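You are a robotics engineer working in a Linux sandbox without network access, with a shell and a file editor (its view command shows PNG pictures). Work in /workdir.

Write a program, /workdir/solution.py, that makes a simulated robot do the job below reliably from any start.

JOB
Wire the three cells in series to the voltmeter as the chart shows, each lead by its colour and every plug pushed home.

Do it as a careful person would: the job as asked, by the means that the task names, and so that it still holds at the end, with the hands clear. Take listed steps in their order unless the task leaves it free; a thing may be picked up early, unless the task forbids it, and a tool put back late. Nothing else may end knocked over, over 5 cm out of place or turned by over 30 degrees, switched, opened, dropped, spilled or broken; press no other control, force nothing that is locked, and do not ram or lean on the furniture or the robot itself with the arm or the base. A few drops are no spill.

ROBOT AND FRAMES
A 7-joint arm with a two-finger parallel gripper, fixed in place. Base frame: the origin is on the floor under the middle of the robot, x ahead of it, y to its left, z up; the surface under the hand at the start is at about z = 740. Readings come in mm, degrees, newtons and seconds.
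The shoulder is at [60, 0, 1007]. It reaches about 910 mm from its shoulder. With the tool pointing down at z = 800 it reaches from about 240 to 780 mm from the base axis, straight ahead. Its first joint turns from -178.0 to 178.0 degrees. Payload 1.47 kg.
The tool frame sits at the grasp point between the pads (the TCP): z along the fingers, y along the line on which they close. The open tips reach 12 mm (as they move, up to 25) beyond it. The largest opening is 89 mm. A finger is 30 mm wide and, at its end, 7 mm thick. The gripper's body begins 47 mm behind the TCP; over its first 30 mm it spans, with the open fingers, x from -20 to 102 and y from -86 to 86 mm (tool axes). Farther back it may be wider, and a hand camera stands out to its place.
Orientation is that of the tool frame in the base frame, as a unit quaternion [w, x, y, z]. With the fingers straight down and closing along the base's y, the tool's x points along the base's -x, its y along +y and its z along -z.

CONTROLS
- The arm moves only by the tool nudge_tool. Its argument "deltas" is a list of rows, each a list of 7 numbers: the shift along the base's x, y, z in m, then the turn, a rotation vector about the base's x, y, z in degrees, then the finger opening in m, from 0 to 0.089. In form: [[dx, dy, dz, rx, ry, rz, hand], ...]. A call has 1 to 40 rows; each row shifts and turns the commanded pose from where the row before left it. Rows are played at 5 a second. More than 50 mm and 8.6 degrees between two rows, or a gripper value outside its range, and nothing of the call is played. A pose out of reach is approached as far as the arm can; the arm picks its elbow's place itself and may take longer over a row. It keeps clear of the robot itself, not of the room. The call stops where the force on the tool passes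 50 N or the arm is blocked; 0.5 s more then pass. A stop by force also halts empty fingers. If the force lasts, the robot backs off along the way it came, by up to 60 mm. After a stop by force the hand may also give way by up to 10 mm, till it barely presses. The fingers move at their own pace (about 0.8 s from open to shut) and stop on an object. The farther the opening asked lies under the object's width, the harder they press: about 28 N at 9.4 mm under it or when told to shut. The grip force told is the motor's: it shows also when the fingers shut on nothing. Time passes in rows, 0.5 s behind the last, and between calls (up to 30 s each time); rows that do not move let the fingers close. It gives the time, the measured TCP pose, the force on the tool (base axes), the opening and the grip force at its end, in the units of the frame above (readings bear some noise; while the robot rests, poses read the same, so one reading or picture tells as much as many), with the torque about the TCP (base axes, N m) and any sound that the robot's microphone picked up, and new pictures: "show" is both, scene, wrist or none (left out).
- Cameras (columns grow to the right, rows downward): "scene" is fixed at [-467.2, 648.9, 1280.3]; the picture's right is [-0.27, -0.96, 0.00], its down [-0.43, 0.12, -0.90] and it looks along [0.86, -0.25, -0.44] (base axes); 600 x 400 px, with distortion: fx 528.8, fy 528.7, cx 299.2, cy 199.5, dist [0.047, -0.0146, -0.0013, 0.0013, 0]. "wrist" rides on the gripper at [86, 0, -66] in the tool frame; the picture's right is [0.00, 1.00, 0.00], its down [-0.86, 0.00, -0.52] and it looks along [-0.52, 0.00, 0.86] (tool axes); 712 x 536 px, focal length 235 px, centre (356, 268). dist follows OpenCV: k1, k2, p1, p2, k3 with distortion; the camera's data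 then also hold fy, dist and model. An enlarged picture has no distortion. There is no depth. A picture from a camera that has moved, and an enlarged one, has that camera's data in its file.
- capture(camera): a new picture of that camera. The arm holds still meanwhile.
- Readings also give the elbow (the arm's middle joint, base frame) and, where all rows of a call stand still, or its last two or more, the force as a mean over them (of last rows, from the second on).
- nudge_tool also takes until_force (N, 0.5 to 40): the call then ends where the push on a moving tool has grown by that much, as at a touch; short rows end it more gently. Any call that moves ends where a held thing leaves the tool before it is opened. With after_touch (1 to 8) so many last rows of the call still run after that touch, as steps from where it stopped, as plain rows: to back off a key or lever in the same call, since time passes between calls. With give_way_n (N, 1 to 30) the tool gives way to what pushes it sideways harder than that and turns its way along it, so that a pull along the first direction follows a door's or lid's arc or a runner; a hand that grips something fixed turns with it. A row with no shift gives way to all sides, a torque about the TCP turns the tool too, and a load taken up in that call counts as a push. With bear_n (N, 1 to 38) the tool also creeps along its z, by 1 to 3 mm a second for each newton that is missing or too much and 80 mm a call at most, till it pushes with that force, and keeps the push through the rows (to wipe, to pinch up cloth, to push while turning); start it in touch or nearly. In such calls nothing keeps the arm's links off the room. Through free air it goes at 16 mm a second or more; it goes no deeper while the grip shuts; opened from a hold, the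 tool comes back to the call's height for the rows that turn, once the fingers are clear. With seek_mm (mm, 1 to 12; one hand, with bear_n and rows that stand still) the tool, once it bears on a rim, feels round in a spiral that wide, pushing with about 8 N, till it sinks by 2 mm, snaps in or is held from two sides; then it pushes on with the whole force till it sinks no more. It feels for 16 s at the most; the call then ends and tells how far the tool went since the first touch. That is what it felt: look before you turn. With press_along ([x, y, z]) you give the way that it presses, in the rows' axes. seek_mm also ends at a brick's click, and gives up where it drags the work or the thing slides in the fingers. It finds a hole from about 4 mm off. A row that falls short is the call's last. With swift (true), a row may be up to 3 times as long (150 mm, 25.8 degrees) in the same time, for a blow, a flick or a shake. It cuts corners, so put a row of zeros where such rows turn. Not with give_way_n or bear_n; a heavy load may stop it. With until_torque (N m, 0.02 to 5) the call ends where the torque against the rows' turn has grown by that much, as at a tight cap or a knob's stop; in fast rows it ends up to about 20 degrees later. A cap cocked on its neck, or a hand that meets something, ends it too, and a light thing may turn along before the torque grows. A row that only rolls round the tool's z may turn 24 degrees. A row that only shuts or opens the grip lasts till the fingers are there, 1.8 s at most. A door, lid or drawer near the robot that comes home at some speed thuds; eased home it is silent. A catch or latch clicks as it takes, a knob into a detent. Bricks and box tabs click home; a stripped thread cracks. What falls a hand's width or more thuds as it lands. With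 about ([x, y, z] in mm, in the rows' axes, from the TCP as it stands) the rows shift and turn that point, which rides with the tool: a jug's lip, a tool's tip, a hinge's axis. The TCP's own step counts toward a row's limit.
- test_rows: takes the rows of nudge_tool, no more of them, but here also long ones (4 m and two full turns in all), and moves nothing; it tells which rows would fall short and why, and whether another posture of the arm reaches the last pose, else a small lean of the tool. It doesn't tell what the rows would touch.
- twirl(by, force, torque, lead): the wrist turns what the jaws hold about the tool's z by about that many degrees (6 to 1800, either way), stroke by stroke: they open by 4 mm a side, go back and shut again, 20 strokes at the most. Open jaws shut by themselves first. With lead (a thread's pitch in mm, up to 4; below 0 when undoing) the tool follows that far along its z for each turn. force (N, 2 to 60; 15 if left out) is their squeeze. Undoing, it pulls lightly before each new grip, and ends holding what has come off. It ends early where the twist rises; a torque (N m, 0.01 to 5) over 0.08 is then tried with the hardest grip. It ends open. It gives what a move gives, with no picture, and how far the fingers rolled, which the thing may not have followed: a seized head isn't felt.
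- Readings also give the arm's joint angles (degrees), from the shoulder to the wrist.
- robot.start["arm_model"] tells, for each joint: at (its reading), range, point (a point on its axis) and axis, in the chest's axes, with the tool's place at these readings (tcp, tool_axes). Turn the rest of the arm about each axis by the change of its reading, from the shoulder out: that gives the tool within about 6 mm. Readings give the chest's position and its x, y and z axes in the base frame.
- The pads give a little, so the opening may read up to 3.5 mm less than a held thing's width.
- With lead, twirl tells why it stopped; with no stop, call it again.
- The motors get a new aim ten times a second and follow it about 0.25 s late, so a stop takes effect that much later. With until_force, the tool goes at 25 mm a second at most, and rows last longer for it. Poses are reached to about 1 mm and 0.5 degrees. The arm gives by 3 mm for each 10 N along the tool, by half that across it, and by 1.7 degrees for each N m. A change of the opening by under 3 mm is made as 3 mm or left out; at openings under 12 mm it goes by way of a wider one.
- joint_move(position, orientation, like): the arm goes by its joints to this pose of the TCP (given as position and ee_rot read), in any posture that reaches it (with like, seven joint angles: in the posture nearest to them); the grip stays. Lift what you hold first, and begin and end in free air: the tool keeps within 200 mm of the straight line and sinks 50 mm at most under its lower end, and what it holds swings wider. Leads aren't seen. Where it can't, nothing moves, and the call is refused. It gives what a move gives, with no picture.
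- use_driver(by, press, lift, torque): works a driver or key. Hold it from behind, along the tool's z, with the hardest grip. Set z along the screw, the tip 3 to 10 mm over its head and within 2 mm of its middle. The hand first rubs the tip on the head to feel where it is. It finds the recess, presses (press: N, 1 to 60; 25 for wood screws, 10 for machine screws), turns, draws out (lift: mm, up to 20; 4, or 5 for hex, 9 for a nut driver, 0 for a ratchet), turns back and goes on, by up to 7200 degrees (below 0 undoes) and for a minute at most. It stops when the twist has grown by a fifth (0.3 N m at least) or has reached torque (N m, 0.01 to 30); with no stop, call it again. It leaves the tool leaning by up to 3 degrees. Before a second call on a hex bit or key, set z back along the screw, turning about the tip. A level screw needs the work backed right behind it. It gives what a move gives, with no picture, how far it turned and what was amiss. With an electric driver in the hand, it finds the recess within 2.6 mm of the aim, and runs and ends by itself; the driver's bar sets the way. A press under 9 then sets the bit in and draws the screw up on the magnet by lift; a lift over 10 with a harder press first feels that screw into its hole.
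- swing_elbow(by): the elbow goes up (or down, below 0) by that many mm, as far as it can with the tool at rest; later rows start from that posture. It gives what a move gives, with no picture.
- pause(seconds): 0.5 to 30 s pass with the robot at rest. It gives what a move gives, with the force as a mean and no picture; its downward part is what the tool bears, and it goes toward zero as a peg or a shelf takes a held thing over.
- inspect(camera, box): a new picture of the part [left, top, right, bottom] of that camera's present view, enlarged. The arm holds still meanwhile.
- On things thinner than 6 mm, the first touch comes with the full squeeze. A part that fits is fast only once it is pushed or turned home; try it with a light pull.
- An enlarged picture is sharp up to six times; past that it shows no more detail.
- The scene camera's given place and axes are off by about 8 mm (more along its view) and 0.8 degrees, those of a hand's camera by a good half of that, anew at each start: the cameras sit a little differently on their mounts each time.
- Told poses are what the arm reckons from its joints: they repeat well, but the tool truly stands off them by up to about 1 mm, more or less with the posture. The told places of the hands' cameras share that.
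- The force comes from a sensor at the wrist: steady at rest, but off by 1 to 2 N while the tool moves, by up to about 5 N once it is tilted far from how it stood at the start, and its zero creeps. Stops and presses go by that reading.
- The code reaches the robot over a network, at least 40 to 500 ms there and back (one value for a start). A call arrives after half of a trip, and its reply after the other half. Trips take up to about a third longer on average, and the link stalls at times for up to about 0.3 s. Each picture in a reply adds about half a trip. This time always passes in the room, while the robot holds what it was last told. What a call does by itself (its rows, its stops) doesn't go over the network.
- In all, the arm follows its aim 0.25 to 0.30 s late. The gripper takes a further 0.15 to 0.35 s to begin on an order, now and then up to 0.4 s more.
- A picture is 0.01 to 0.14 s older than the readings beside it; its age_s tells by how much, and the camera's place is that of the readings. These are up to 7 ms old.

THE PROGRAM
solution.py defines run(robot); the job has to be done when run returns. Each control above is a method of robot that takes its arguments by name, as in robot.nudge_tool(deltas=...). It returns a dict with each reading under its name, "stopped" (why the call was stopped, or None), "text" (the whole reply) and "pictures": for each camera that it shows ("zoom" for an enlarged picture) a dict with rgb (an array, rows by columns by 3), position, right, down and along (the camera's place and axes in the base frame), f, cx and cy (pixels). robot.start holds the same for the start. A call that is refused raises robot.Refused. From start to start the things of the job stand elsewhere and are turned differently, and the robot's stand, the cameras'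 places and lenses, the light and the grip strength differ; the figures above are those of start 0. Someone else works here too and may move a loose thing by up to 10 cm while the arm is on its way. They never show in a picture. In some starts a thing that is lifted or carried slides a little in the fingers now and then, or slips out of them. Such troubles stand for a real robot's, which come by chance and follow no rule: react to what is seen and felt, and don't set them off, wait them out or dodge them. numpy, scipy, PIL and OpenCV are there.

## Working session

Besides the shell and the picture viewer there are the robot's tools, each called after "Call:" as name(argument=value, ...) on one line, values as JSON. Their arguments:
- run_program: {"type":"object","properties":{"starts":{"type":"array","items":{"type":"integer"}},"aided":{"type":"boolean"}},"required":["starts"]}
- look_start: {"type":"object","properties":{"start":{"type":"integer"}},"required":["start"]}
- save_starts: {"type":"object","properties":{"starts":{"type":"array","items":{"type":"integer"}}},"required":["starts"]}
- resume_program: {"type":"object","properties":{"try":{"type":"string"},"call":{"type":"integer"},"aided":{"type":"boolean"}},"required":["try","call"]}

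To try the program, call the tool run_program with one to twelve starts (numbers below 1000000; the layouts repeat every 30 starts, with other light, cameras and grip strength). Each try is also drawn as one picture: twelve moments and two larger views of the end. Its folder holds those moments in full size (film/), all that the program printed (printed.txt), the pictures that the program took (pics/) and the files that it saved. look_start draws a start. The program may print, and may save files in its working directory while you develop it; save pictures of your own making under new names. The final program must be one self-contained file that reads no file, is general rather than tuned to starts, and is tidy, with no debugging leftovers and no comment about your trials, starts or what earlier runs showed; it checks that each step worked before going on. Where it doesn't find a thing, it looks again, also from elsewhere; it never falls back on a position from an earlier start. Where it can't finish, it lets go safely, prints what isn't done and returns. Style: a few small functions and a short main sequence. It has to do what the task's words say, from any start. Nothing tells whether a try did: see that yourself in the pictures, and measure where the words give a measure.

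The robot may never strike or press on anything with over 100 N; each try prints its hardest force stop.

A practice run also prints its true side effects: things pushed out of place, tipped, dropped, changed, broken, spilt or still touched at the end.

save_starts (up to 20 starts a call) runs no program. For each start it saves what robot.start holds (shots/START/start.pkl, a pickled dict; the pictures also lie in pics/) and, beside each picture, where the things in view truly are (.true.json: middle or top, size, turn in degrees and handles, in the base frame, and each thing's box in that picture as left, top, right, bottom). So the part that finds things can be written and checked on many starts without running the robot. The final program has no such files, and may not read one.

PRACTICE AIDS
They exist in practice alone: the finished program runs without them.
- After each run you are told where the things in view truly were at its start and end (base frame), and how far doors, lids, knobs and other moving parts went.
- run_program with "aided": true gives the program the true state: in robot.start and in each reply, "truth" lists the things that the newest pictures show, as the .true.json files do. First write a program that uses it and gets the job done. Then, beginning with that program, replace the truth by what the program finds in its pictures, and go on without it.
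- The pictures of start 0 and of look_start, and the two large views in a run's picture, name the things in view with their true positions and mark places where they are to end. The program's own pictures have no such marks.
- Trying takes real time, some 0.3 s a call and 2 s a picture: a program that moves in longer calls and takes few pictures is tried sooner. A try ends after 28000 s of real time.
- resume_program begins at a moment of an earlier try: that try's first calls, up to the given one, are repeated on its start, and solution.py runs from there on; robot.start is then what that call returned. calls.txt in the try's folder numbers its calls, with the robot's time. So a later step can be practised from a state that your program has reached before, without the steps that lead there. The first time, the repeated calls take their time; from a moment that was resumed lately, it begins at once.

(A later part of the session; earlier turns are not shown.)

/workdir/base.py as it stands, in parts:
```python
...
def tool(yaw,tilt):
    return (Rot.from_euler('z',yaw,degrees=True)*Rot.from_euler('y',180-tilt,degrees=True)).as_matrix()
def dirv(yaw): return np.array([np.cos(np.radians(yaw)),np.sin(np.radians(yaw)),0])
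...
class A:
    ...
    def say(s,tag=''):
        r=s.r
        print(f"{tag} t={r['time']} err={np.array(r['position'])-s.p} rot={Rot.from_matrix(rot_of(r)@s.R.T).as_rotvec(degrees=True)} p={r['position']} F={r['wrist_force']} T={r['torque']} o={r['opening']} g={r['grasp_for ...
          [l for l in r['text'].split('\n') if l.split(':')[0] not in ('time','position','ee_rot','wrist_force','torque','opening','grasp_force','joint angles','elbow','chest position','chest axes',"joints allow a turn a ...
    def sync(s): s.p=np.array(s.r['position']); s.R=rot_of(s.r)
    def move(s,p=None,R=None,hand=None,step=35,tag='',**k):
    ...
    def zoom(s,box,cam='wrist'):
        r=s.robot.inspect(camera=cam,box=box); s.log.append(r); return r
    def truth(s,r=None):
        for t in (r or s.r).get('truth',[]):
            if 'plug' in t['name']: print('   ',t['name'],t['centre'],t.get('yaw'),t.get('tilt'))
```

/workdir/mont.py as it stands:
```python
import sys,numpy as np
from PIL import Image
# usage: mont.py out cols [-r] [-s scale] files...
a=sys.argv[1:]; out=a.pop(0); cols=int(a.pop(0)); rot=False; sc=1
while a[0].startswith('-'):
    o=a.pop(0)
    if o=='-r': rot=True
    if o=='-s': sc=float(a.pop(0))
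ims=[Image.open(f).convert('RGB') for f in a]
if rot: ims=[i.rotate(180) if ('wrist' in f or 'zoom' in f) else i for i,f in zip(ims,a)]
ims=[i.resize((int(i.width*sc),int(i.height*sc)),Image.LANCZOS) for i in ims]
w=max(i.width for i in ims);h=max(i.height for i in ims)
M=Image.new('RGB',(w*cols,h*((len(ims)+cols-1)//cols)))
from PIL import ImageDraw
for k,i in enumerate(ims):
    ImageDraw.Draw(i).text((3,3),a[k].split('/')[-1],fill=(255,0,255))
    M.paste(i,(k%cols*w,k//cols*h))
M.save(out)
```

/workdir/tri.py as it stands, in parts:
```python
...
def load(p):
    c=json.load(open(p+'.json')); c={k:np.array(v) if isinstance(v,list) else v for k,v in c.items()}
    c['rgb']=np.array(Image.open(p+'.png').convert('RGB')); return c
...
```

```bash
cd /workdir; grep -v banana runs/006_start0/printed.txt | sed 's/J=.*stop/stop/' | cut -c1-190 | head -36; P=runs/006_start0/pics; ls $P | grep png | tr '\n' ' '; python3 mont.py v/a.png 3 -r -s 0.7 $P/*zoom.png
```

```text
 t=30.1 err=[ 0.1 -1.   0.3] rot=[-0.1 -0.  -0. ] p=[330.7, 466.9, 807.4] F=[0.0, -0.6, -0.3] T=[0.1, 0.01, 0.01] o=14.0 g=28.0 stop=None []
 t=31.5 err=[ 0.5 -0.2  0.2] rot=[-0.1 -0.  -0. ] p=[338.1, 474.8, 807.3] F=[0.4, -0.3, -0.1] T=[0.04, 0.07, 0.02] o=14.0 g=27.6 stop=None []
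in 10.2 t=32.8 err=[0.8 0.1 0.3] rot=[-0.1 -0.  -0. ] p=[339.8, 476.6, 807.4] F=[0.1, -0.4, -0.3] T=[0.07, 0.03, 0.01] o=14.0 g=27.4 stop=None []
     depth 12.653644139200033 Fn -0.21520925323168755 0.35168875063535854 -0.3
in 12.7 t=33.6 err=[ 0.8 -0.5  0.4] rot=[-0.1 -0.  -0. ] p=[341.2, 477.4, 807.5] F=[0.1, -0.4, -0.1] T=[0.07, 0.02, 0.02] o=14.0 g=28.4 stop=None []
     depth 14.205517468543121 Fn -0.21520925323168755 0.35168875063535854 -0.1
in 14.2 t=34.5 err=[1.3 0.3 0.7] rot=[-0.1 -0.   0.1] p=[343.1, 479.6, 807.8] F=[-0.1, -0.2, 0.0] T=[0.03, 0.0, 0.01] o=14.0 g=28.1 stop=None []
     depth 17.10639605885209 Fn -0.2127410162608214 0.06885680794455203 0.0
in 17.1 t=35.7 err=[ 1.1 -0.3  0.5] rot=[-0.1 -0.  -0. ] p=[344.3, 480.4, 807.6] F=[0.4, -0.4, 0.0] T=[0.06, 0.08, 0.02] o=14.0 g=27.6 stop=None []
     depth 18.51808753533522 Fn -0.004936473941732294 0.565663885381613 0.0
in 18.5 t=36.6 err=[ 1.2 -0.4  0.1] rot=[-0.2  0.1  0.1] p=[345.8, 481.8, 807.2] F=[0.3, -0.4, -0.2] T=[0.06, 0.05, 0.02] o=14.0 g=27.6 stop=None []
     depth 20.568002060600875 Fn -0.07502740037171737 0.4943388404661948 -0.2
in 20.6 t=37.5 err=[ 0.4 -1.   0.1] rot=[-0.2  0.1  0.1] p=[346.4, 482.6, 807.2] F=[-0.4, -0.6, -0.2] T=[0.06, 0.03, 0.02] o=14.0 g=27.9 stop=None []
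     depth 21.559147978504114 Fn -0.7083139752124493 0.13524537891823787 -0.2
in 21.6 t=38.6 err=[-0.9 -2.4 -0.1] rot=[-0.3  0.1  0.1] p=[346.5, 482.6, 807.0] F=[-3.3, -3.8, 0.2] T=[-0.01, 0.1, 0.01] o=14.0 g=28.1 stop=None []
     depth 21.629238904934112 Fn -5.0233522789753975 0.3097287221306342 0.2
in 21.6 t=39.5 err=[-2.2 -3.7  0.1] rot=[-0.5  0.3  0.1] p=[346.6, 482.7, 807.2] F=[-6.5, -7.9, 2.3] T=[-0.05, 0.12, -0.01] o=14.0 g=28.3 stop=None []
     depth 21.770654876279508 Fn -10.190588766267066 0.9010552684666421 2.3
in 21.8 t=40.4 err=[-3.6 -5.1  0.2] rot=[-0.7  0.5 -0.1] p=[346.6, 482.8, 807.3] F=[-9.8, -13.1, 4.7] T=[-0.02, 0.08, -0.06] o=14.0 g=27.8 stop=None []
     depth 21.841979921194945 Fn -16.212491674058317 2.1920569606170663 4.7
in 21.8 t=41.3 err=[-5.2 -6.2 -0.9] rot=[-0.7  0.6  0.1] p=[346.4, 483.1, 806.2] F=[-11.8, -14.4, 5.8] T=[-0.08, 0.12, -0.04] o=14.0 g=27.6 stop=None []
     depth 21.915773203081205 Fn -18.541535786558455 1.6767381058985094 5.8
in 21.9 t=42.2 err=[-6.5 -7.5 -0.7] rot=[-1.   0.7  0.1] p=[346.5, 483.2, 806.4] F=[-14.2, -17.9, 6.8] T=[-0.1, 0.13, -0.08] o=14.0 g=28.3 stop=None []
     depth 22.0571891744266 Fn -22.720094592917732 2.418119452977953 6.8
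in 22.1 t=43.1 err=[-7.9 -8.7 -1.5] rot=[-1.2  0.8  0.2] p=[346.5, 483.5, 805.6] F=[-16.2, -19.6, 7.1] T=[-0.1, 0.13, -0.07] o=14.0 g=27.7 stop=None []
     depth 22.27116430917286 Fn -25.334438885079543 2.183164303979338 7.1
in 22.3 t=44.0 err=[-8.9 -9.7 -3. ] rot=[-1.4  1.   0.2] p=[346.9, 483.9, 804.1] F=[-18.1, -21.5, 6.2] T=[-0.19, 0.14, -0.09] o=14.0 g=27.0 stop=None []
     depth 22.836828194554442 Fn -28.021342340642207 2.159716052756107 6.2
in 22.8 t=44.9 err=[ -9.9 -10.7  -4.1] rot=[-1.6  1.2  0.1] p=[347.3, 484.3, 803.0] F=[-19.3, -22.9, 5.2] T=[-0.19, 0.19, -0.08] o=14.0 g=27.6 stop=None []
     depth 23.402492079936106 Fn -29.86098408661788 2.2850884837908803 5.2
in 23.4 t=45.8 err=[-11.  -11.6  -5.4] rot=[-1.8  1.2  0.1] p=[347.6, 484.8, 801.7] F=[-19.6, -23.7, 4.3] T=[-0.24, 0.23, -0.1] o=14.0 g=27.7 stop=None []
     depth 23.96939008380316 Fn -30.64185722523118 2.631840760484505 4.3
 t=46.6 err=[-10.9 -11.5  -5.8] rot=[-1.8  1.4  0.1] p=[347.7, 484.9, 801.3] F=[-19.5, -23.4, 3.8] T=[-0.24, 0.22, -0.09] o=14.0 g=28.0 stop=None ['mean force: [-19.48, -23.56, 3.79]']
 t=48.0 err=[-7.1 -7.9 -6.3] rot=[-1.5  1.2  0.1] p=[348.0, 485.0, 800.8] F=[-13.5, -15.2, -1.0] T=[-0.22, 0.26, -0.02] o=14.0 g=27.9 stop=None []
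 t=50.4 err=[-6.9 -8.1 -6. ] rot=[-1.5  1.2  0.1] p=[348.2, 484.8, 801.1] F=[-0.1, -0.3, -0.1] T=[0.05, -0.02, 0.01] o=29.9 g=0.0 stop=None ['mean force: [-0.23, -0.43, -0.26]']
 t=52.0 err=[ 1.3 -0.8  0.2] rot=[0.1 0.1 0.1] p=[342.4, 477.8, 857.3] F=[0.5, -0.4, -0.2] T=[0.06, 0.07, 0.02] o=29.9 g=0.0 stop=None []
031_scene.png 031_wrist.png 033_wrist.png 034_zoom.png 039_zoom.png 043_zoom.png 055_scene.png 055_wrist.png 056_zoom.png 058_scene.png 058_wrist.png 059_zoom.png 060_scene.png 060_wrist.png 061_zoom.png 
```

View /workdir/v/a.png

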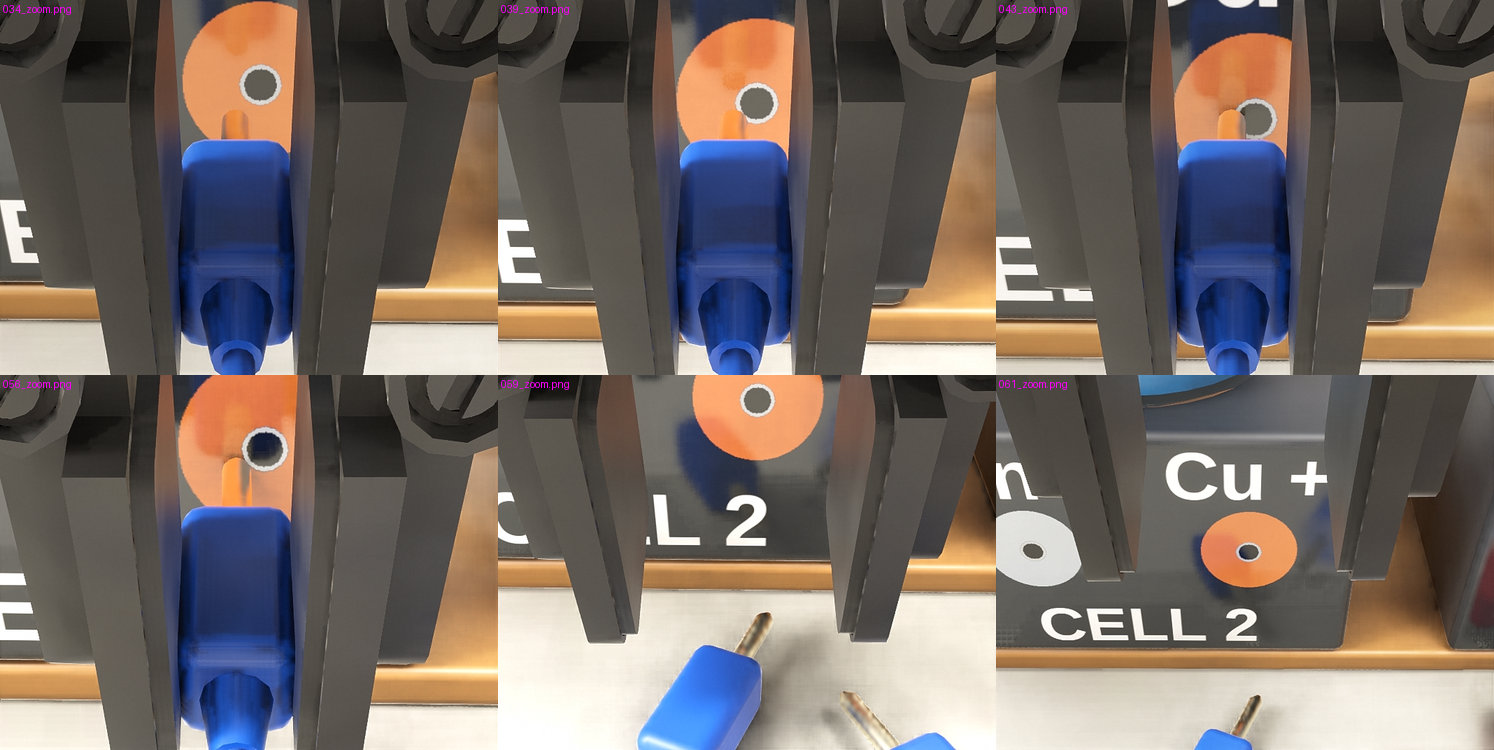

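```bash
cd /workdir; cat base.py - > solution.py <<'E'
def run(robot):
    a=A(robot); a.hand=0; a.say=lambda tag='':None
    n=dirv(45.5); u=np.cross(n,Z)
    p0=a.p+[0,0,4]
    def rep(tag):
        d=np.array(a.r["position"])-p0;F=np.array(a.r['wrist_force'])
        print(f'{tag} pos n{d@n:.1f} u{d@u:.1f} z{d[2]:.1f} cmd n{(a.p-p0)@n:.1f} F n{F@n:.1f} u{F@u:.1f} z{F[2]:.1f}',(a.r['stopped'] or '')[:20],[l for l in a.r['text'].split('\n') if 'sound' in l or 'click' in l or 'heard' in l])
    for du,dz in [(1,0),(2,0),(3,0),(4.5,0),(5.5,0),(6.5,0),(3.7,3),(3.7,2),(3.7,1),(3.7,-1),(3.7,-2),(3.7,-3),(3.7,-4)]:
        a.move(p0+n*16+u*du+Z*dz)
        a.move(p0+n*19+u*du+Z*dz)
        rep(f'--- {du},{dz} before')
        a.move(p0+n*26+u*du+Z*dz,step=2,until_force=5)
        rep('   after')
        a.move(a.p-n*10)
    a.move(p0+n*17+u*3.7)
    for i in range(20):
        a.move(a.p+n*2); rep('in')
        if i in (1,4,8): a.zoom([296,300,416,390])
        if np.array(a.r['wrist_force'])@n<-30: break
    a.move(show='both'); a.truth()
    a.zoom([296,300,416,390])
    for i in range(7):
        a.move(a.p-n*2); rep('out')
        if np.array(a.r['wrist_force'])@n>-2: break
    a.move(hand=30,show='both');a.truth()
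    a.zoom([276,260,436,380])
    a.move(a.p+Z*50-n*20,show='both');a.truth()
    a.zoom([276,240,436,360])
    pickle.dump(a.log,open('log.pkl','wb'))
E

```

```text
(no output)
```

Call:
resume_program(try="005_start0", call=25, aided=true)

```text
start 0: the program ran to its end; ended at 114 s after 87 calls; force stops 0; side effects: none; picture: runs/007_start0/film.png
truly, at the start (base frame, mm): yellow test lead middle [314.0, 209.0, 743.0]; yellow banana plug middle [346.0, 304.0, 747.0], turned -55.0 degrees; yellow banana plug middle [414.0, 205.0, 747.0], turned -55.0 degrees; blue test lead middle [273.0, 392.0, 743.0]; blue banana plug middle [245.0, 488.0, 747.0], turned -20.0 degrees; blue banana plug middle [357.0, 446.0, 747.0], turned -20.0 degrees; red test lead middle [381.0, 344.0, 743.0]; red banana plug middle [414.0, 438.0, 747.0], turned -56.0 degrees; red banana plug middle [482.0, 339.0, 747.0], turned -56.0 degrees; black test lead middle [300.0, 319.0, 742.0]; black banana plug middle [188.0, 657.0, 747.0], turned -50.0 degrees; black banana plug middle [616.0, 154.0, 747.0], turned -50.0 degrees
truly, at the end (base frame, mm): yellow test lead middle [314.0, 209.0, 743.0]; yellow banana plug middle [346.0, 304.0, 747.0], turned -55.0 degrees; yellow banana plug middle [414.0, 205.0, 747.0], turned -55.0 degrees; blue test lead middle [314.0, 417.0, 760.0]; blue banana plug middle [373.0, 504.0, 786.0], turned -45.0 degrees; blue banana plug middle [358.0, 446.0, 747.0], turned -15.0 degrees; red test lead middle [381.0, 343.0, 743.0]; red banana plug middle [414.0, 438.0, 747.0], turned -56.0 degrees; red banana plug middle [482.0, 339.0, 747.0], turned -56.0 degrees; black test lead middle [300.0, 319.0, 742.0]; black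 banana plug middle [188.0, 657.0, 747.0], turned -50.0 degrees; black banana plug middle [616.0, 154.0, 747.0], turned -50.0 degrees; wiring chart middle [489.0, 728.0, 873.0], turned -51.0 degrees
pos n25.5 u4.4 z0.6 cmd n25.0 F n-1.1 u1.3 z0.4  []
in pos n26.2 u4.4 z0.6 cmd n27.0 F n-3.5 u1.7 z1.6  []
in pos n27.5 u4.3 z0.6 cmd n29.0 F n-5.1 u2.4 z2.4  []
in pos n28.5 u4.1 z0.6 cmd n31.0 F n-6.9 u2.6 z2.9  []
in pos n32.4 u4.3 z0.7 cmd n33.0 F n-3.2 u1.9 z1.6  []
in pos n32.7 u4.3 z0.7 cmd n35.0 F n-5.4 u1.8 z2.7  []
in pos n33.7 u4.5 z0.7 cmd n37.0 F n-9.1 u2.4 z4.5  []
in pos n34.6 u4.3 z0.7 cmd n39.0 F n-11.4 u3.2 z5.4  []
in pos n35.4 u4.2 z0.8 cmd n41.0 F n-14.6 u3.4 z6.3  []
in pos n39.4 u4.3 z0.4 cmd n43.0 F n-9.3 u2.7 z4.8  ['heard: snap']
in pos n39.5 u4.2 z0.5 cmd n45.0 F n-13.4 u3.3 z5.8  []
in pos n39.5 u4.2 z0.5 cmd n47.0 F n-16.5 u3.6 z7.0  []
in pos n39.6 u4.3 z0.5 cmd n49.0 F n-22.2 u4.5 z9.3  []
in pos n39.6 u4.2 z0.4 cmd n51.0 F n-27.9 u5.3 z11.8  []
in pos n39.8 u4.2 z0.4 cmd n53.0 F n-35.0 u6.9 z11.4  []
    yellow banana plug [346.0, 304.0, 747.0] -55.0 90
    yellow banana plug [414.0, 205.0, 747.0] -55.0 90
    blue banana plug [373.0, 505.0, 786.0] -45.0 89
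    blue banana plug [358.0, 446.0, 747.0] -15.0 90
    red banana plug [414.0, 438.0, 747.0] -56.0 90
    red banana plug [482.0, 339.0, 747.0] -56.0 90
    black banana plug [188.0, 657.0, 747.0] -50.0 90
    black banana plug [616.0, 154.0, 747.0] -50.0 90
out pos n40.4 u4.0 z0.4 cmd n51.0 F n-29.1 u5.9 z9.5  []
out pos n40.3 u4.1 z0.3 cmd n49.0 F n-23.1 u5.0 z7.4  []
out pos n40.3 u4.1 z0.3 cmd n47.0 F n-16.8 u4.0 z6.8  []
out pos n40.3 u4.1 z0.3 cmd n45.0 F n-11.3 u2.9 z4.8  []
out pos n40.3 u4.1 z0.3 cmd n43.0 F n-7.9 u3.0 z3.2  []
out pos n40.2 u4.1 z0.1 cmd n41.0 F n-2.4 u1.9 z0.6  []
out pos n40.1 u4.2 z0.0 cmd n39.0 F n3.1 u1.0 z-1.9  []
    yellow banana plug [346.0, 304.0, 747.0] -55.0 90
    yellow banana plug [414.0, 205.0, 747.0] -55.0 90
    blue banana plug [373.0, 504.0, 786.0] -45.0 90
    blue banana plug [358.0, 446.0, 747.0] -15.0 90
    red banana plug [414.0, 438.0, 747.0] -56.0 90
    red banana plug [482.0, 339.0, 747.0] -56.0 90
    black banana plug [188.0, 657.0, 747.0] -50.0 90
    black banana plug [616.0, 154.0, 747.0] -50.0 90
    yellow banana plug [346.0, 304.0, 747.0] -55.0 90
    yellow banana plug [414.0, 205.0, 747.0] -55.0 90
    blue banana plug [373.0, 504.0, 786.0] -45.0 90
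    blue banana plug [358.0, 446.0, 747.0] -15.0 90
    red banana plug [414.0, 438.0, 747.0] -56.0 90
    red banana plug [482.0, 339.0, 747.0] -56.0 90
    black banana plug [188.0, 657.0, 747.0] -50.0 90
    black banana plug [616.0, 154.0, 747.0] -50.0 90
```

```bash
cd /workdir; grep -v 'yellow\|black\|red ' runs/007_start0/printed.txt | cut -c1-190; P=runs/007_start0/pics; ls $P | grep png | tr '\n' ' '; python3 mont.py v/a.png 3 -r -s 0.7 $P/*zoom.png
```

```text
--- 1,0 before pos n19.2 u1.6 z0.6 cmd n19.0 F n-0.2 u0.5 z-0.2  []
   after pos n21.7 u2.1 z-0.2 cmd n21.7 F n-0.4 u0.4 z0.0 stopped in row 4: th []
--- 2,0 before pos n18.9 u1.6 z0.1 cmd n19.0 F n-0.4 u0.4 z-0.3  []
   after pos n21.7 u2.0 z-0.2 cmd n21.7 F n-0.6 u0.3 z0.2 stopped in row 4: th []
--- 3,0 before pos n19.1 u3.1 z0.9 cmd n19.0 F n-0.4 u0.3 z0.0  []
   after pos n23.7 u4.0 z0.2 cmd n23.7 F n-0.2 u2.5 z-0.4 stopped in row 4: th []
--- 4.5,0 before pos n18.7 u3.6 z1.2 cmd n19.0 F n-0.5 u0.5 z-0.4  []
   after pos n24.9 u4.1 z0.2 cmd n26.0 F n-0.2 u1.9 z-1.1  []
--- 5.5,0 before pos n17.9 u4.0 z1.0 cmd n19.0 F n-0.2 u0.4 z-0.2  []
   after pos n25.1 u4.7 z0.3 cmd n26.0 F n-0.4 u-0.3 z-1.1  []
--- 6.5,0 before pos n18.0 u5.3 z1.4 cmd n19.0 F n-0.0 u0.3 z0.0  []
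   after pos n24.4 u4.9 z0.1 cmd n26.0 F n-0.9 u-2.2 z-3.2  []
--- 3.7,3 before pos n17.7 u2.6 z4.0 cmd n19.0 F n-0.4 u0.5 z-0.3  []
   after pos n21.7 u2.8 z3.8 cmd n21.7 F n-1.6 u0.7 z0.1 stopped in row 4: th []
--- 3.7,2 before pos n19.0 u3.9 z2.4 cmd n19.0 F n-0.1 u0.4 z-0.4  []
   after pos n25.4 u4.2 z0.4 cmd n26.0 F n-1.6 u1.8 z-2.7  []
--- 3.7,1 before pos n18.8 u3.4 z1.1 cmd n19.0 F n-0.3 u0.1 z-0.1  []
   after pos n25.2 u4.3 z0.7 cmd n26.0 F n-0.5 u0.9 z-1.4  []
--- 3.7,-1 before pos n18.5 u3.6 z-0.5 cmd n19.0 F n-0.4 u0.3 z-0.3  []
   after pos n22.4 u3.7 z-1.2 cmd n22.4 F n-0.6 u0.5 z0.1 stopped in row 4: th []
--- 3.7,-2 before pos n18.9 u3.4 z-2.0 cmd n19.0 F n-0.4 u0.3 z0.0  []
   after pos n21.6 u3.9 z-2.2 cmd n21.6 F n-0.1 u0.1 z-0.2 stopped in row 4: th []
--- 3.7,-3 before pos n18.7 u3.6 z-2.9 cmd n19.0 F n-0.4 u0.3 z-0.2  []
   after pos n21.7 u3.5 z-3.4 cmd n21.7 F n-0.6 u0.3 z-0.1 stopped in row 4: th []
--- 3.7,-4 before pos n19.0 u3.8 z-2.9 cmd n19.0 F n-0.6 u0.3 z-0.4  []
   after pos n21.6 u3.7 z-3.4 cmd n21.6 F n-1.3 u0.2 z0.0 stopped in row 4: th []
in pos n19.3 u4.5 z0.0 cmd n19.0 F n-0.6 u0.1 z-0.3  []
in pos n21.3 u3.3 z0.0 cmd n21.0 F n-0.4 u0.5 z-0.3  []
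in pos n23.2 u3.8 z0.2 cmd n23.0 F n-0.8 u0.3 z-0.3  []
in pos n25.5 u4.4 z0.6 cmd n25.0 F n-1.1 u1.3 z0.4  []
in pos n26.2 u4.4 z0.6 cmd n27.0 F n-3.5 u1.7 z1.6  []
in pos n27.5 u4.3 z0.6 cmd n29.0 F n-5.1 u2.4 z2.4  []
in pos n28.5 u4.1 z0.6 cmd n31.0 F n-6.9 u2.6 z2.9  []
in pos n32.4 u4.3 z0.7 cmd n33.0 F n-3.2 u1.9 z1.6  []
in pos n32.7 u4.3 z0.7 cmd n35.0 F n-5.4 u1.8 z2.7  []
in pos n33.7 u4.5 z0.7 cmd n37.0 F n-9.1 u2.4 z4.5  []
in pos n34.6 u4.3 z0.7 cmd n39.0 F n-11.4 u3.2 z5.4  []
in pos n35.4 u4.2 z0.8 cmd n41.0 F n-14.6 u3.4 z6.3  []
in pos n39.4 u4.3 z0.4 cmd n43.0 F n-9.3 u2.7 z4.8  ['heard: snap']
in pos n39.5 u4.2 z0.5 cmd n45.0 F n-13.4 u3.3 z5.8  []
in pos n39.5 u4.2 z0.5 cmd n47.0 F n-16.5 u3.6 z7.0  []
in pos n39.6 u4.3 z0.5 cmd n49.0 F n-22.2 u4.5 z9.3  []
in pos n39.6 u4.2 z0.4 cmd n51.0 F n-27.9 u5.3 z11.8  []
in pos n39.8 u4.2 z0.4 cmd n53.0 F n-35.0 u6.9 z11.4  []
    blue banana plug [373.0, 505.0, 786.0] -45.0 89
    blue banana plug [358.0, 446.0, 747.0] -15.0 90
out pos n40.4 u4.0 z0.4 cmd n51.0 F n-29.1 u5.9 z9.5  []
out pos n40.3 u4.1 z0.3 cmd n49.0 F n-23.1 u5.0 z7.4  []
out pos n40.3 u4.1 z0.3 cmd n47.0 F n-16.8 u4.0 z6.8  []
out pos n40.3 u4.1 z0.3 cmd n45.0 F n-11.3 u2.9 z4.8  []
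out pos n40.3 u4.1 z0.3 cmd n43.0 F n-7.9 u3.0 z3.2  []
out pos n40.2 u4.1 z0.1 cmd n41.0 F n-2.4 u1.9 z0.6  []
out pos n40.1 u4.2 z0.0 cmd n39.0 F n3.1 u1.0 z-1.9  []
    blue banana plug [373.0, 504.0, 786.0] -45.0 90
    blue banana plug [358.0, 446.0, 747.0] -15.0 90
    blue banana plug [373.0, 504.0, 786.0] -45.0 90
    blue banana plug [358.0, 446.0, 747.0] -15.0 90
032_scene.png 032_wrist.png 099_zoom.png 103_zoom.png 109_zoom.png 120_scene.png 120_wrist.png 121_zoom.png 130_scene.png 130_wrist.png 131_zoom.png 132_scene.png 132_wrist.png 133_zoom.png 
```

View /workdir/v/a.png

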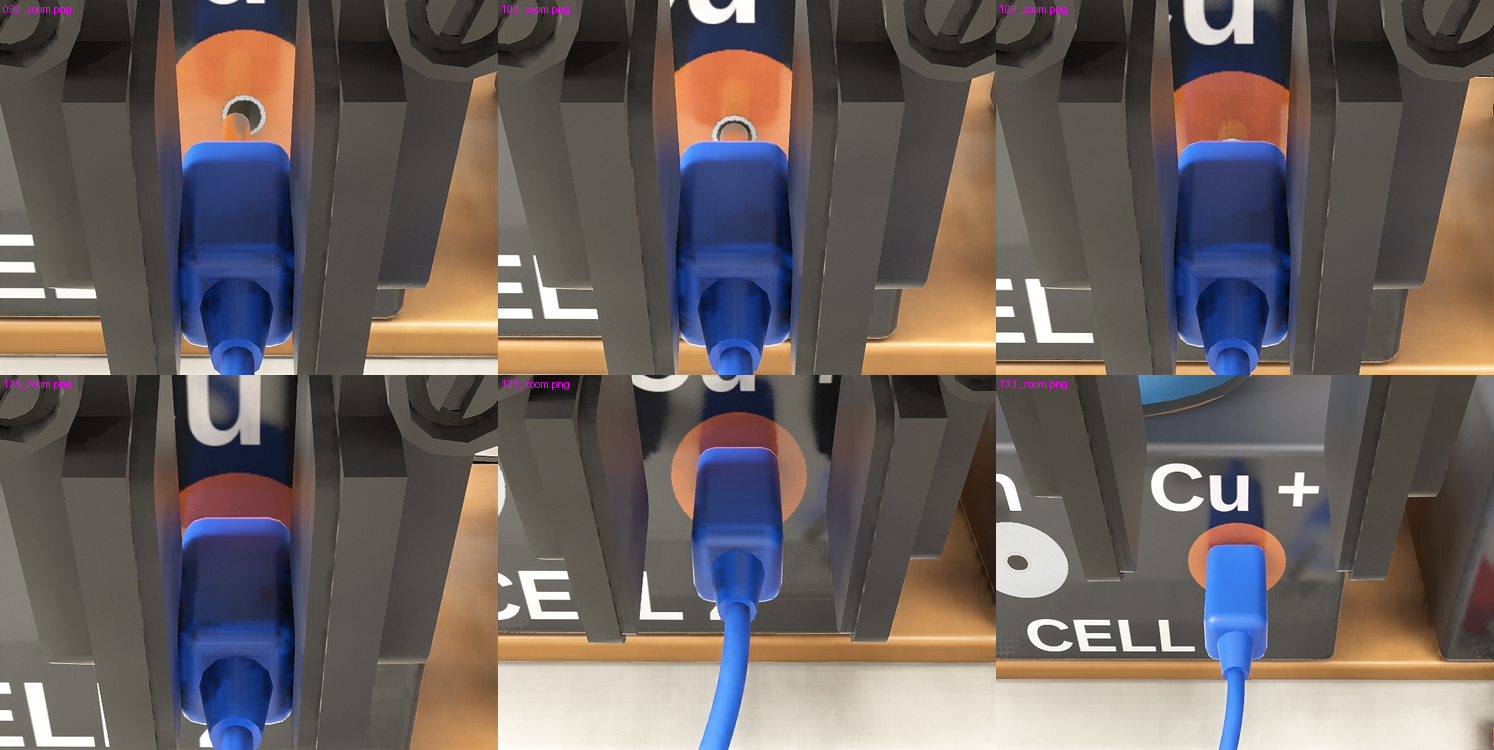

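```bash
cd /workdir; cat base.py - > solution.py <<'E'
def run(robot):
    a=A(robot); say=a.say; a.say=lambda tag='':None
    n=dirv(45.5); u=np.cross(n,Z)
    c=np.array([346,304,747.]); f=dirv(35); R=tool(35,10)
    tcp=c-f*16+Z*22.5
    a.move([300,350,950],R,40)
    a.move(tcp+[0,0,40],R,40);say()
    a.move(tcp,R,40);say()
    a.move(hand=0);say()
    for h in (100,100,100,80):
        a.move(a.p+[0,0,h],show='both',step=20);say(); a.truth()
    a.move(a.p-u*200,step=20,show='both');say();a.truth()
    a.move(show='scene');a.truth()
    for h in (60,40,40,60,60,60):
        a.move(a.p-[0,0,h],show='both',step=15);say(); a.truth()
    pickle.dump(a.log,open('log.pkl','wb'))
E

```

```text
(no output)
```

Call:
run_program(starts=[0], aided=true)

```text
start 0: the program ran to its end; ended at 27 s after 16 calls; force stops 0; side effects: yellow test lead a is still touched; picture: runs/008_start0/film.png
truly, at the start (base frame, mm): yellow test lead middle [314.0, 209.0, 743.0]; yellow banana plug middle [346.0, 304.0, 747.0], turned -55.0 degrees; yellow banana plug middle [414.0, 205.0, 747.0], turned -55.0 degrees; blue test lead middle [273.0, 392.0, 743.0]; blue banana plug middle [245.0, 488.0, 747.0], turned -20.0 degrees; blue banana plug middle [357.0, 446.0, 747.0], turned -20.0 degrees; red test lead middle [381.0, 344.0, 743.0]; red banana plug middle [414.0, 438.0, 747.0], turned -56.0 degrees; red banana plug middle [482.0, 339.0, 747.0], turned -56.0 degrees; black test lead middle [300.0, 319.0, 742.0]; black banana plug middle [188.0, 657.0, 747.0], turned -50.0 degrees; black banana plug middle [616.0, 154.0, 747.0], turned -50.0 degrees
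truly, at the end (base frame, mm): yellow test lead middle [124.0, 370.0, 783.0]; yellow banana plug middle [204.0, 444.0, 806.0], turned -55.0 degrees; yellow banana plug middle [159.0, 402.0, 747.0], turned 1.0 degrees; blue test lead middle [273.0, 392.0, 743.0]; blue banana plug middle [245.0, 488.0, 747.0], turned -20.0 degrees; blue banana plug middle [357.0, 446.0, 747.0], turned -20.0 degrees; red test lead middle [381.0, 344.0, 743.0]; red banana plug middle [414.0, 438.0, 747.0], turned -56.0 degrees; red banana plug middle [482.0, 339.0, 747.0], turned -56.0 degrees; black test lead middle [298.0, 317.0, 742.0]; black banana plug middle [188.0, 657.0, 747.0], turned -50.0 degrees; black banana plug middle [616.0, 154.0, 747.0], turned -50.0 degrees; wiring chart middle [489.0, 728.0, 873.0], turned -51.0 degrees
0] -50.0 90
    black banana plug [616.0, 154.0, 747.0] -50.0 90
 t=22.0 err=[-0.5 -0.2  0.9] rot=[-0.1 -0.   0. ] p=[189.7, 434.8, 1010.4] F=[0.0, -0.3, -0.1] T=[0.06, 0.01, 0.01] o=14.0 g=27.7 J=[70.7, -10.2, 5.3, 122.8, -6.5, 60.0, -136.1] stop=None []
    yellow banana plug [204.0, 444.0, 988.0] -55.0 90
    yellow banana plug [146.0, 401.0, 761.0] 146.0 41
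    blue banana plug [245.0, 488.0, 747.0] -20.0 90
    blue banana plug [357.0, 446.0, 747.0] -20.0 90
    red banana plug [414.0, 438.0, 747.0] -56.0 90
    red banana plug [482.0, 339.0, 747.0] -56.0 90
    black banana plug [188.0, 657.0, 747.0] -50.0 90
    black banana plug [616.0, 154.0, 747.0] -50.0 90
 t=23.6 err=[-0.5 -0.5  0.6] rot=[-0.1 -0.   0. ] p=[189.7, 434.5, 950.1] F=[-0.1, -0.4, -0.2] T=[0.06, 0.0, 0.01] o=14.0 g=27.9 J=[70.0, -7.1, 5.8, 129.8, -7.7, 50.0, -134.5] stop=None []
    yellow banana plug [204.0, 444.0, 928.0] -55.0 90
    yellow banana plug [154.0, 396.0, 749.0] -174.0 73
    blue banana plug [245.0, 488.0, 747.0] -20.0 90
    blue banana plug [357.0, 446.0, 747.0] -20.0 90
    red banana plug [414.0, 438.0, 747.0] -56.0 90
    red banana plug [482.0, 339.0, 747.0] -56.0 90
    black banana plug [188.0, 657.0, 747.0] -50.0 90
    black banana plug [616.0, 154.0, 747.0] -50.0 90
 t=25.3 err=[-0.1 -0.1  0.5] rot=[-0.2 -0.1  0. ] p=[190.1, 434.9, 890.0] F=[0.1, 0.2, -0.1] T=[-0.03, 0.03, 0.0] o=14.0 g=28.3 J=[69.2, -1.7, 6.4, 134.7, -9.9, 40.0, -132.2] stop=None []
    yellow banana plug [204.0, 444.0, 867.0] -55.0 90
    yellow banana plug [156.0, 395.0, 747.0] -71.0 90
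    blue banana plug [245.0, 488.0, 747.0] -20.0 90
    blue banana plug [357.0, 446.0, 747.0] -20.0 90
    red banana plug [414.0, 438.0, 747.0] -56.0 90
    red banana plug [482.0, 339.0, 747.0] -56.0 90
    black banana plug [188.0, 657.0, 747.0] -50.0 90
    black banana plug [616.0, 154.0, 747.0] -50.0 90
 t=26.9 err=[-0.8 -0.5  0.6] rot=[-0.1 -0.   0. ] p=[189.4, 434.5, 830.1] F=[0.0, -0.2, 0.1] T=[0.03, 0.02, 0.01] o=14.0 g=27.9 J=[68.5, 5.6, 6.4, 137.8, -14.3, 29.9, -128.1] stop=None []
    yellow banana plug [204.0, 444.0, 806.0] -55.0 86
    yellow banana plug [159.0, 402.0, 747.0] 1.0 90
    blue banana plug [245.0, 488.0, 747.0] -20.0 90
    blue banana plug [357.0, 446.0, 747.0] -20.0 90
    red banana plug [414.0, 438.0, 747.0] -56.0 90
    red banana plug [482.0, 339.0, 747.0] -56.0 90
    black banana plug [188.0, 657.0, 747.0] -50.0 90
    black banana plug [616.0, 154.0, 747.0] -50.0 90
```

```bash
cd /workdir; grep -v 'blue\|black\|red ' runs/008_start0/printed.txt | sed 's/err.*p=/p=/;s/T=.*o=/o=/' | cut -c1-190; P=runs/008_start0/pics; python3 mont.py v/a.png 4 -r -s 0.75 $(ls $P/*scene.png | tail -12)
```

```text
 t=4.0 p=None []
 t=5.0 p=None []
 t=6.5 p=None ['mean force: [-0.07, -0.49, 0.16]']
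 t=8.2 p=None []
    yellow banana plug [346.0, 304.0, 848.0] -55.0 90
    yellow banana plug [417.0, 201.0, 750.0] -71.0 90
 t=10.1 p=None []
    yellow banana plug [347.0, 304.0, 948.0] -55.0 90
    yellow banana plug [406.0, 202.0, 754.0] -178.0 63
 t=11.9 p=None []
    yellow banana plug [347.0, 304.0, 1047.0] -55.0 90
    yellow banana plug [286.0, 291.0, 788.0] 143.0 8
 t=13.6 p=None []
    yellow banana plug [347.0, 304.0, 1127.0] -55.0 90
    yellow banana plug [295.0, 265.0, 867.0] 144.0 7
 t=16.5 p=None []
    yellow banana plug [204.0, 445.0, 1127.0] -55.0 90
    yellow banana plug [101.0, 455.0, 876.0] 135.0 12
    yellow banana plug [204.0, 444.0, 1127.0] -55.0 90
    yellow banana plug [132.0, 424.0, 868.0] 140.0 3
 t=19.1 p=None []
    yellow banana plug [204.0, 444.0, 1067.0] -55.0 90
    yellow banana plug [149.0, 406.0, 807.0] 143.0 6
 t=20.5 p=None []
    yellow banana plug [204.0, 444.0, 1028.0] -55.0 90
    yellow banana plug [155.0, 400.0, 768.0] 145.0 8
 t=22.0 p=None []
    yellow banana plug [204.0, 444.0, 988.0] -55.0 90
    yellow banana plug [146.0, 401.0, 761.0] 146.0 41
 t=23.6 p=None []
    yellow banana plug [204.0, 444.0, 928.0] -55.0 90
    yellow banana plug [154.0, 396.0, 749.0] -174.0 73
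 t=25.3 p=None []
    yellow banana plug [204.0, 444.0, 867.0] -55.0 90
    yellow banana plug [156.0, 395.0, 747.0] -71.0 90
 t=26.9 p=None []
    yellow banana plug [204.0, 444.0, 806.0] -55.0 86
    yellow banana plug [159.0, 402.0, 747.0] 1.0 90
```

View /workdir/v/a.png

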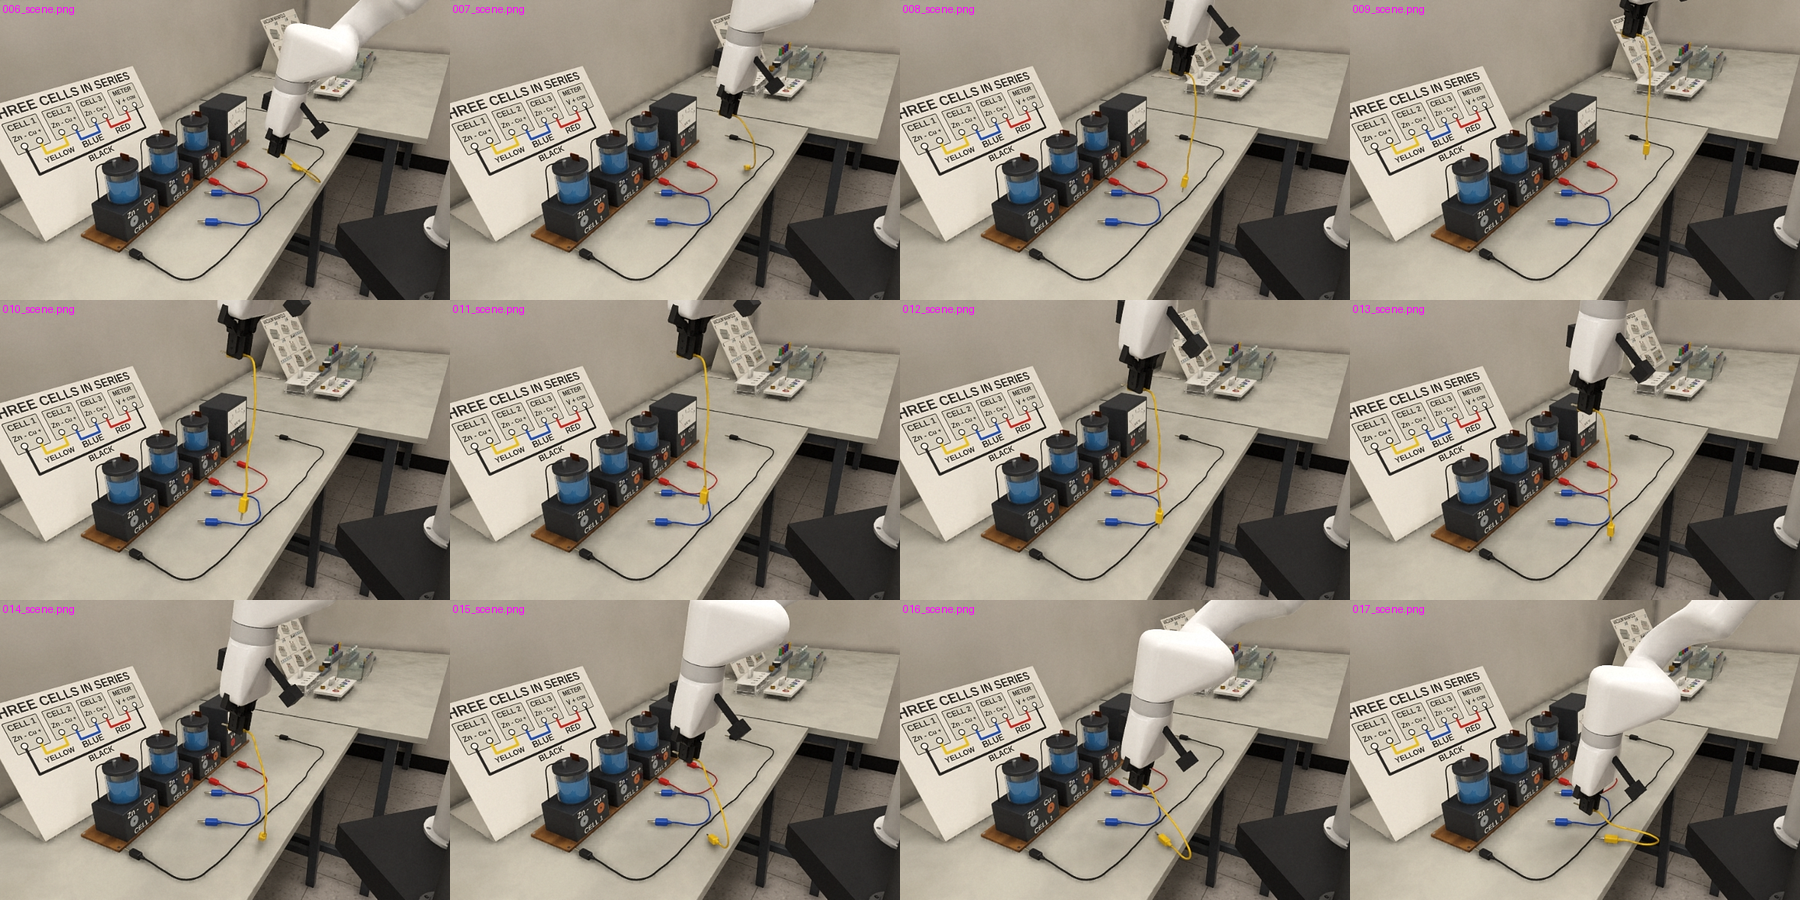

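```bash
cd /workdir; cat > col.py <<'E'
import pickle,json,numpy as np,cv2
from tri import proj
for s in range(0,30,2):
    d=pickle.load(open(f'shots/{s}/start.pkl','rb')); c=d['pictures']['wrist']; im=c['rgb'].astype(np.float32)
    v=im.max(2); sat=(v-im.min(2))/(v+1)
    m=(v>np.percentile(v,70))&(sat<0.3)
    w=np.median(im[m],0); n=im/w
    hsv=cv2.cvtColor(n,cv2.COLOR_RGB2HSV)
    out=[]
    for col,(h0,h1) in dict(red=(-15,12),ora=(12,36),yel=(36,65),blu=(195,250)).items():
        h=(hsv[...,0]+60)%360-60
        k=(h>h0)&(h<h1)&(hsv[...,1]>0.55)&(hsv[...,2]>0.3)
        out.append(f"{col} h{np.percentile(h[k],[10,50,90]).round()} s{np.median(hsv[k][:,1]):.2f} v{np.median(hsv[k][:,2]):.2f}")
    print(s,w,*out)
E
python3 col.py
cat > side.py <<'E'
import pickle,numpy as np,cv2
from PIL import Image
from scipy.spatial.transform import Rotation as Rot
outs=[]
for s in (18,19,7):
    d=pickle.load(open(f'shots/{s}/start.pkl','rb')); c=d['pictures']['scene']
    w,x,y,z=d['ee_rot'];R=Rot.from_quat([x,y,z,w]).as_matrix()
    X,Zz=np.meshgrid(np.arange(-100,140,.5),np.arange(-220,50,.5))
    P=np.array(d['position'])+X[...,None]*R[:,0]+Zz[...,None]*R[:,2]
    q=(P-c['position'])@np.array([c['right'],c['down'],c['along']]).T
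    uv,_=cv2.projectPoints(q.reshape(-1,3),np.zeros(3),np.zeros(3),np.array([[c['f'],0,c['cx']],[0,c['fy'],c['cy']],[0,0,1]]),c['dist'])
    uv=uv.reshape(*X.shape,2).astype(np.float32)
    o=cv2.remap(c['rgb'],uv[...,0],uv[...,1],cv2.INTER_CUBIC)
    for g in range(-100,140,20): cv2.line(o,((g+100)*2,0),((g+100)*2,999),(255,0,255) if g==0 else (0,160,0),1)
    for g in range(-220,50,20): cv2.line(o,(0,(g+220)*2),(999,(g+220)*2),(255,0,255) if g==0 else (0,160,0),1)
    outs.append(o)
Image.fromarray(np.hstack(outs)).save('v/a.png')
E
python3 side.py
```

```text
0 [196. 189. 175.] red h[2. 3. 4.] s0.73 v0.83 ora h[25. 27. 29.] s0.59 v0.55 yel h[45. 49. 50.] s0.72 v1.10 blu h[211. 213. 224.] s0.69 v0.55
2 [186. 177. 163.] red h[1. 2. 6.] s0.68 v0.93 ora h[23. 27. 29.] s0.59 v0.52 yel h[44. 48. 49.] s0.72 v1.16 blu h[211. 213. 225.] s0.68 v0.52
4 [207. 191. 173.] red h[1. 3. 5.] s0.73 v0.80 ora h[19. 26. 28.] s0.61 v0.52 yel h[42. 47. 48.] s0.69 v1.10 blu h[211. 213. 225.] s0.70 v0.61
6 [198. 195. 181.] red h[2. 3. 5.] s0.73 v0.81 ora h[19. 27. 29.] s0.60 v0.45 yel h[44. 48. 50.] s0.75 v1.17 blu h[210. 211. 225.] s0.70 v0.60
8 [185. 173. 162.] red h[2. 3. 5.] s0.73 v0.69 ora h[25. 27. 29.] s0.62 v0.51 yel h[42. 49. 50.] s0.70 v1.09 blu h[211. 213. 228.] s0.69 v0.54
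10 [165. 160. 151.] red h[1. 2. 3.] s0.73 v0.78 ora h[19. 26. 28.] s0.60 v0.48 yel h[39. 47. 49.] s0.76 v1.08 blu h[212. 213. 227.] s0.73 v0.60
12 [182. 176. 155.] red h[1. 3. 5.] s0.75 v0.82 ora h[19. 27. 30.] s0.62 v0.54 yel h[42. 46. 48.] s0.77 v0.92 blu h[210. 212. 224.] s0.70 v0.67
14 [166. 168. 159.] red h[0. 2. 3.] s0.71 v0.78 ora h[18. 26. 29.] s0.60 v0.55 yel h[46. 47. 48.] s0.71 v1.15 blu h[211. 213. 225.] s0.72 v0.57
16 [183. 180. 168.] red h[1. 2. 3.] s0.71 v0.84 ora h[20. 27. 29.] s0.61 v0.43 yel h[39. 48. 52.] s0.74 v0.95 blu h[211. 212. 225.] s0.71 v0.59
18 [179. 187. 183.] red h[-0.  1.  3.] s0.71 v0.78 ora h[16. 27. 29.] s0.57 v0.42 yel h[46. 49. 50.] s0.74 v1.12 blu h[211. 213. 225.] s0.71 v0.49
20 [205. 192. 174.] red h[1. 3. 5.] s0.70 v0.83 ora h[18. 26. 29.] s0.58 v0.58 yel h[45. 48. 50.] s0.77 v1.13 blu h[212. 213. 225.] s0.70 v0.56
22 [183. 179. 166.] red h[1. 3. 5.] s0.68 v0.83 ora h[25. 28. 29.] s0.58 v0.56 yel h[45. 48. 50.] s0.74 v1.12 blu h[211. 215. 227.] s0.69 v0.55
24 [203. 192. 169.] red h[1. 3. 5.] s0.71 v0.86 ora h[16. 28. 29.] s0.59 v0.45 yel h[45. 49. 50.] s0.65 v1.08 blu h[211. 213. 226.] s0.68 v0.54
26 [199. 177. 153.] red h[ 2.  5. 10.] s0.71 v0.77 ora h[20. 27. 30.] s0.61 v0.50 yel h[40. 45. 49.] s0.73 v0.79 blu h[211. 213. 228.] s0.70 v0.56
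28 [202. 200. 181.] red h[2. 3. 4.] s0.71 v0.83 ora h[20. 28. 30.] s0.60 v0.52 yel h[48. 50. 51.] s0.69 v1.06 blu h[210. 212. 225.] s0.71 v0.56
```

View /workdir/v/a.png

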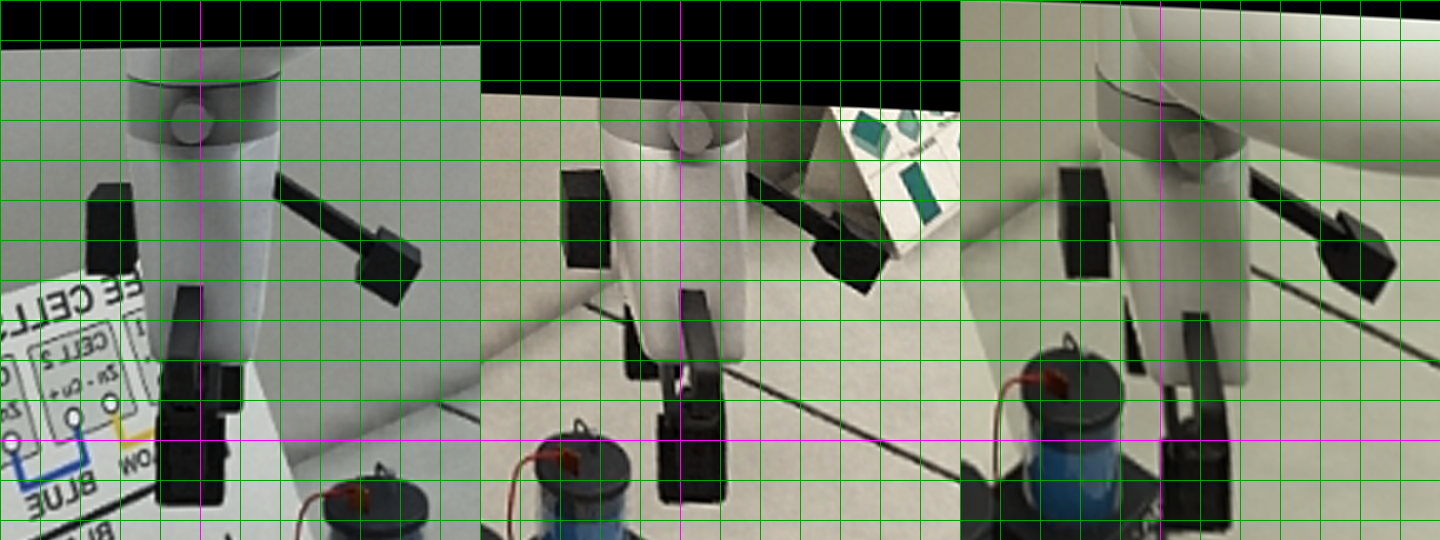

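```bash
cd /workdir; cat base.py - > solution.py <<'E'
def quat(R):
    x,y,z,w=Rot.from_matrix(R).as_quat(); return [w,x,y,z]
def rows(p0,R0,way):
    out=[]
    for p,R in way:
        out.append([*((p-p0)/1000),*Rot.from_matrix(R@R0.T).as_rotvec(degrees=True),0.03]); p0,R0=p,R
    return out
def run(robot):
    a=A(robot)
    first=True
    for sg in (-1,1):
      for r in (350,420,500,600,700,780,850):
        al=45
        p=dirv(al)*min(r,700)+Z*1000; R=tool(al+sg*30,15)
        try:
            a.r=robot.joint_move(position=list(p),orientation=quat(R),like=[al,10,0,110,0,60,sg*150])
        except robot.Refused as e:
            print('refused',r,sg,e); continue
        a.sync(); a.say(f'{sg} {r}')
        q=dirv(al)*r+Z*770
        way=[(q+Z*100,R),(q,R)]+[(q,tool(al+sg*(30-5*k),15)) for k in range(1,22)]
        t=robot.test_rows(deltas=rows(a.p,a.R,way))
        if first: print(t); first=False
        print('   ',t['text'][:700])
E

```

```text
(no output)
```

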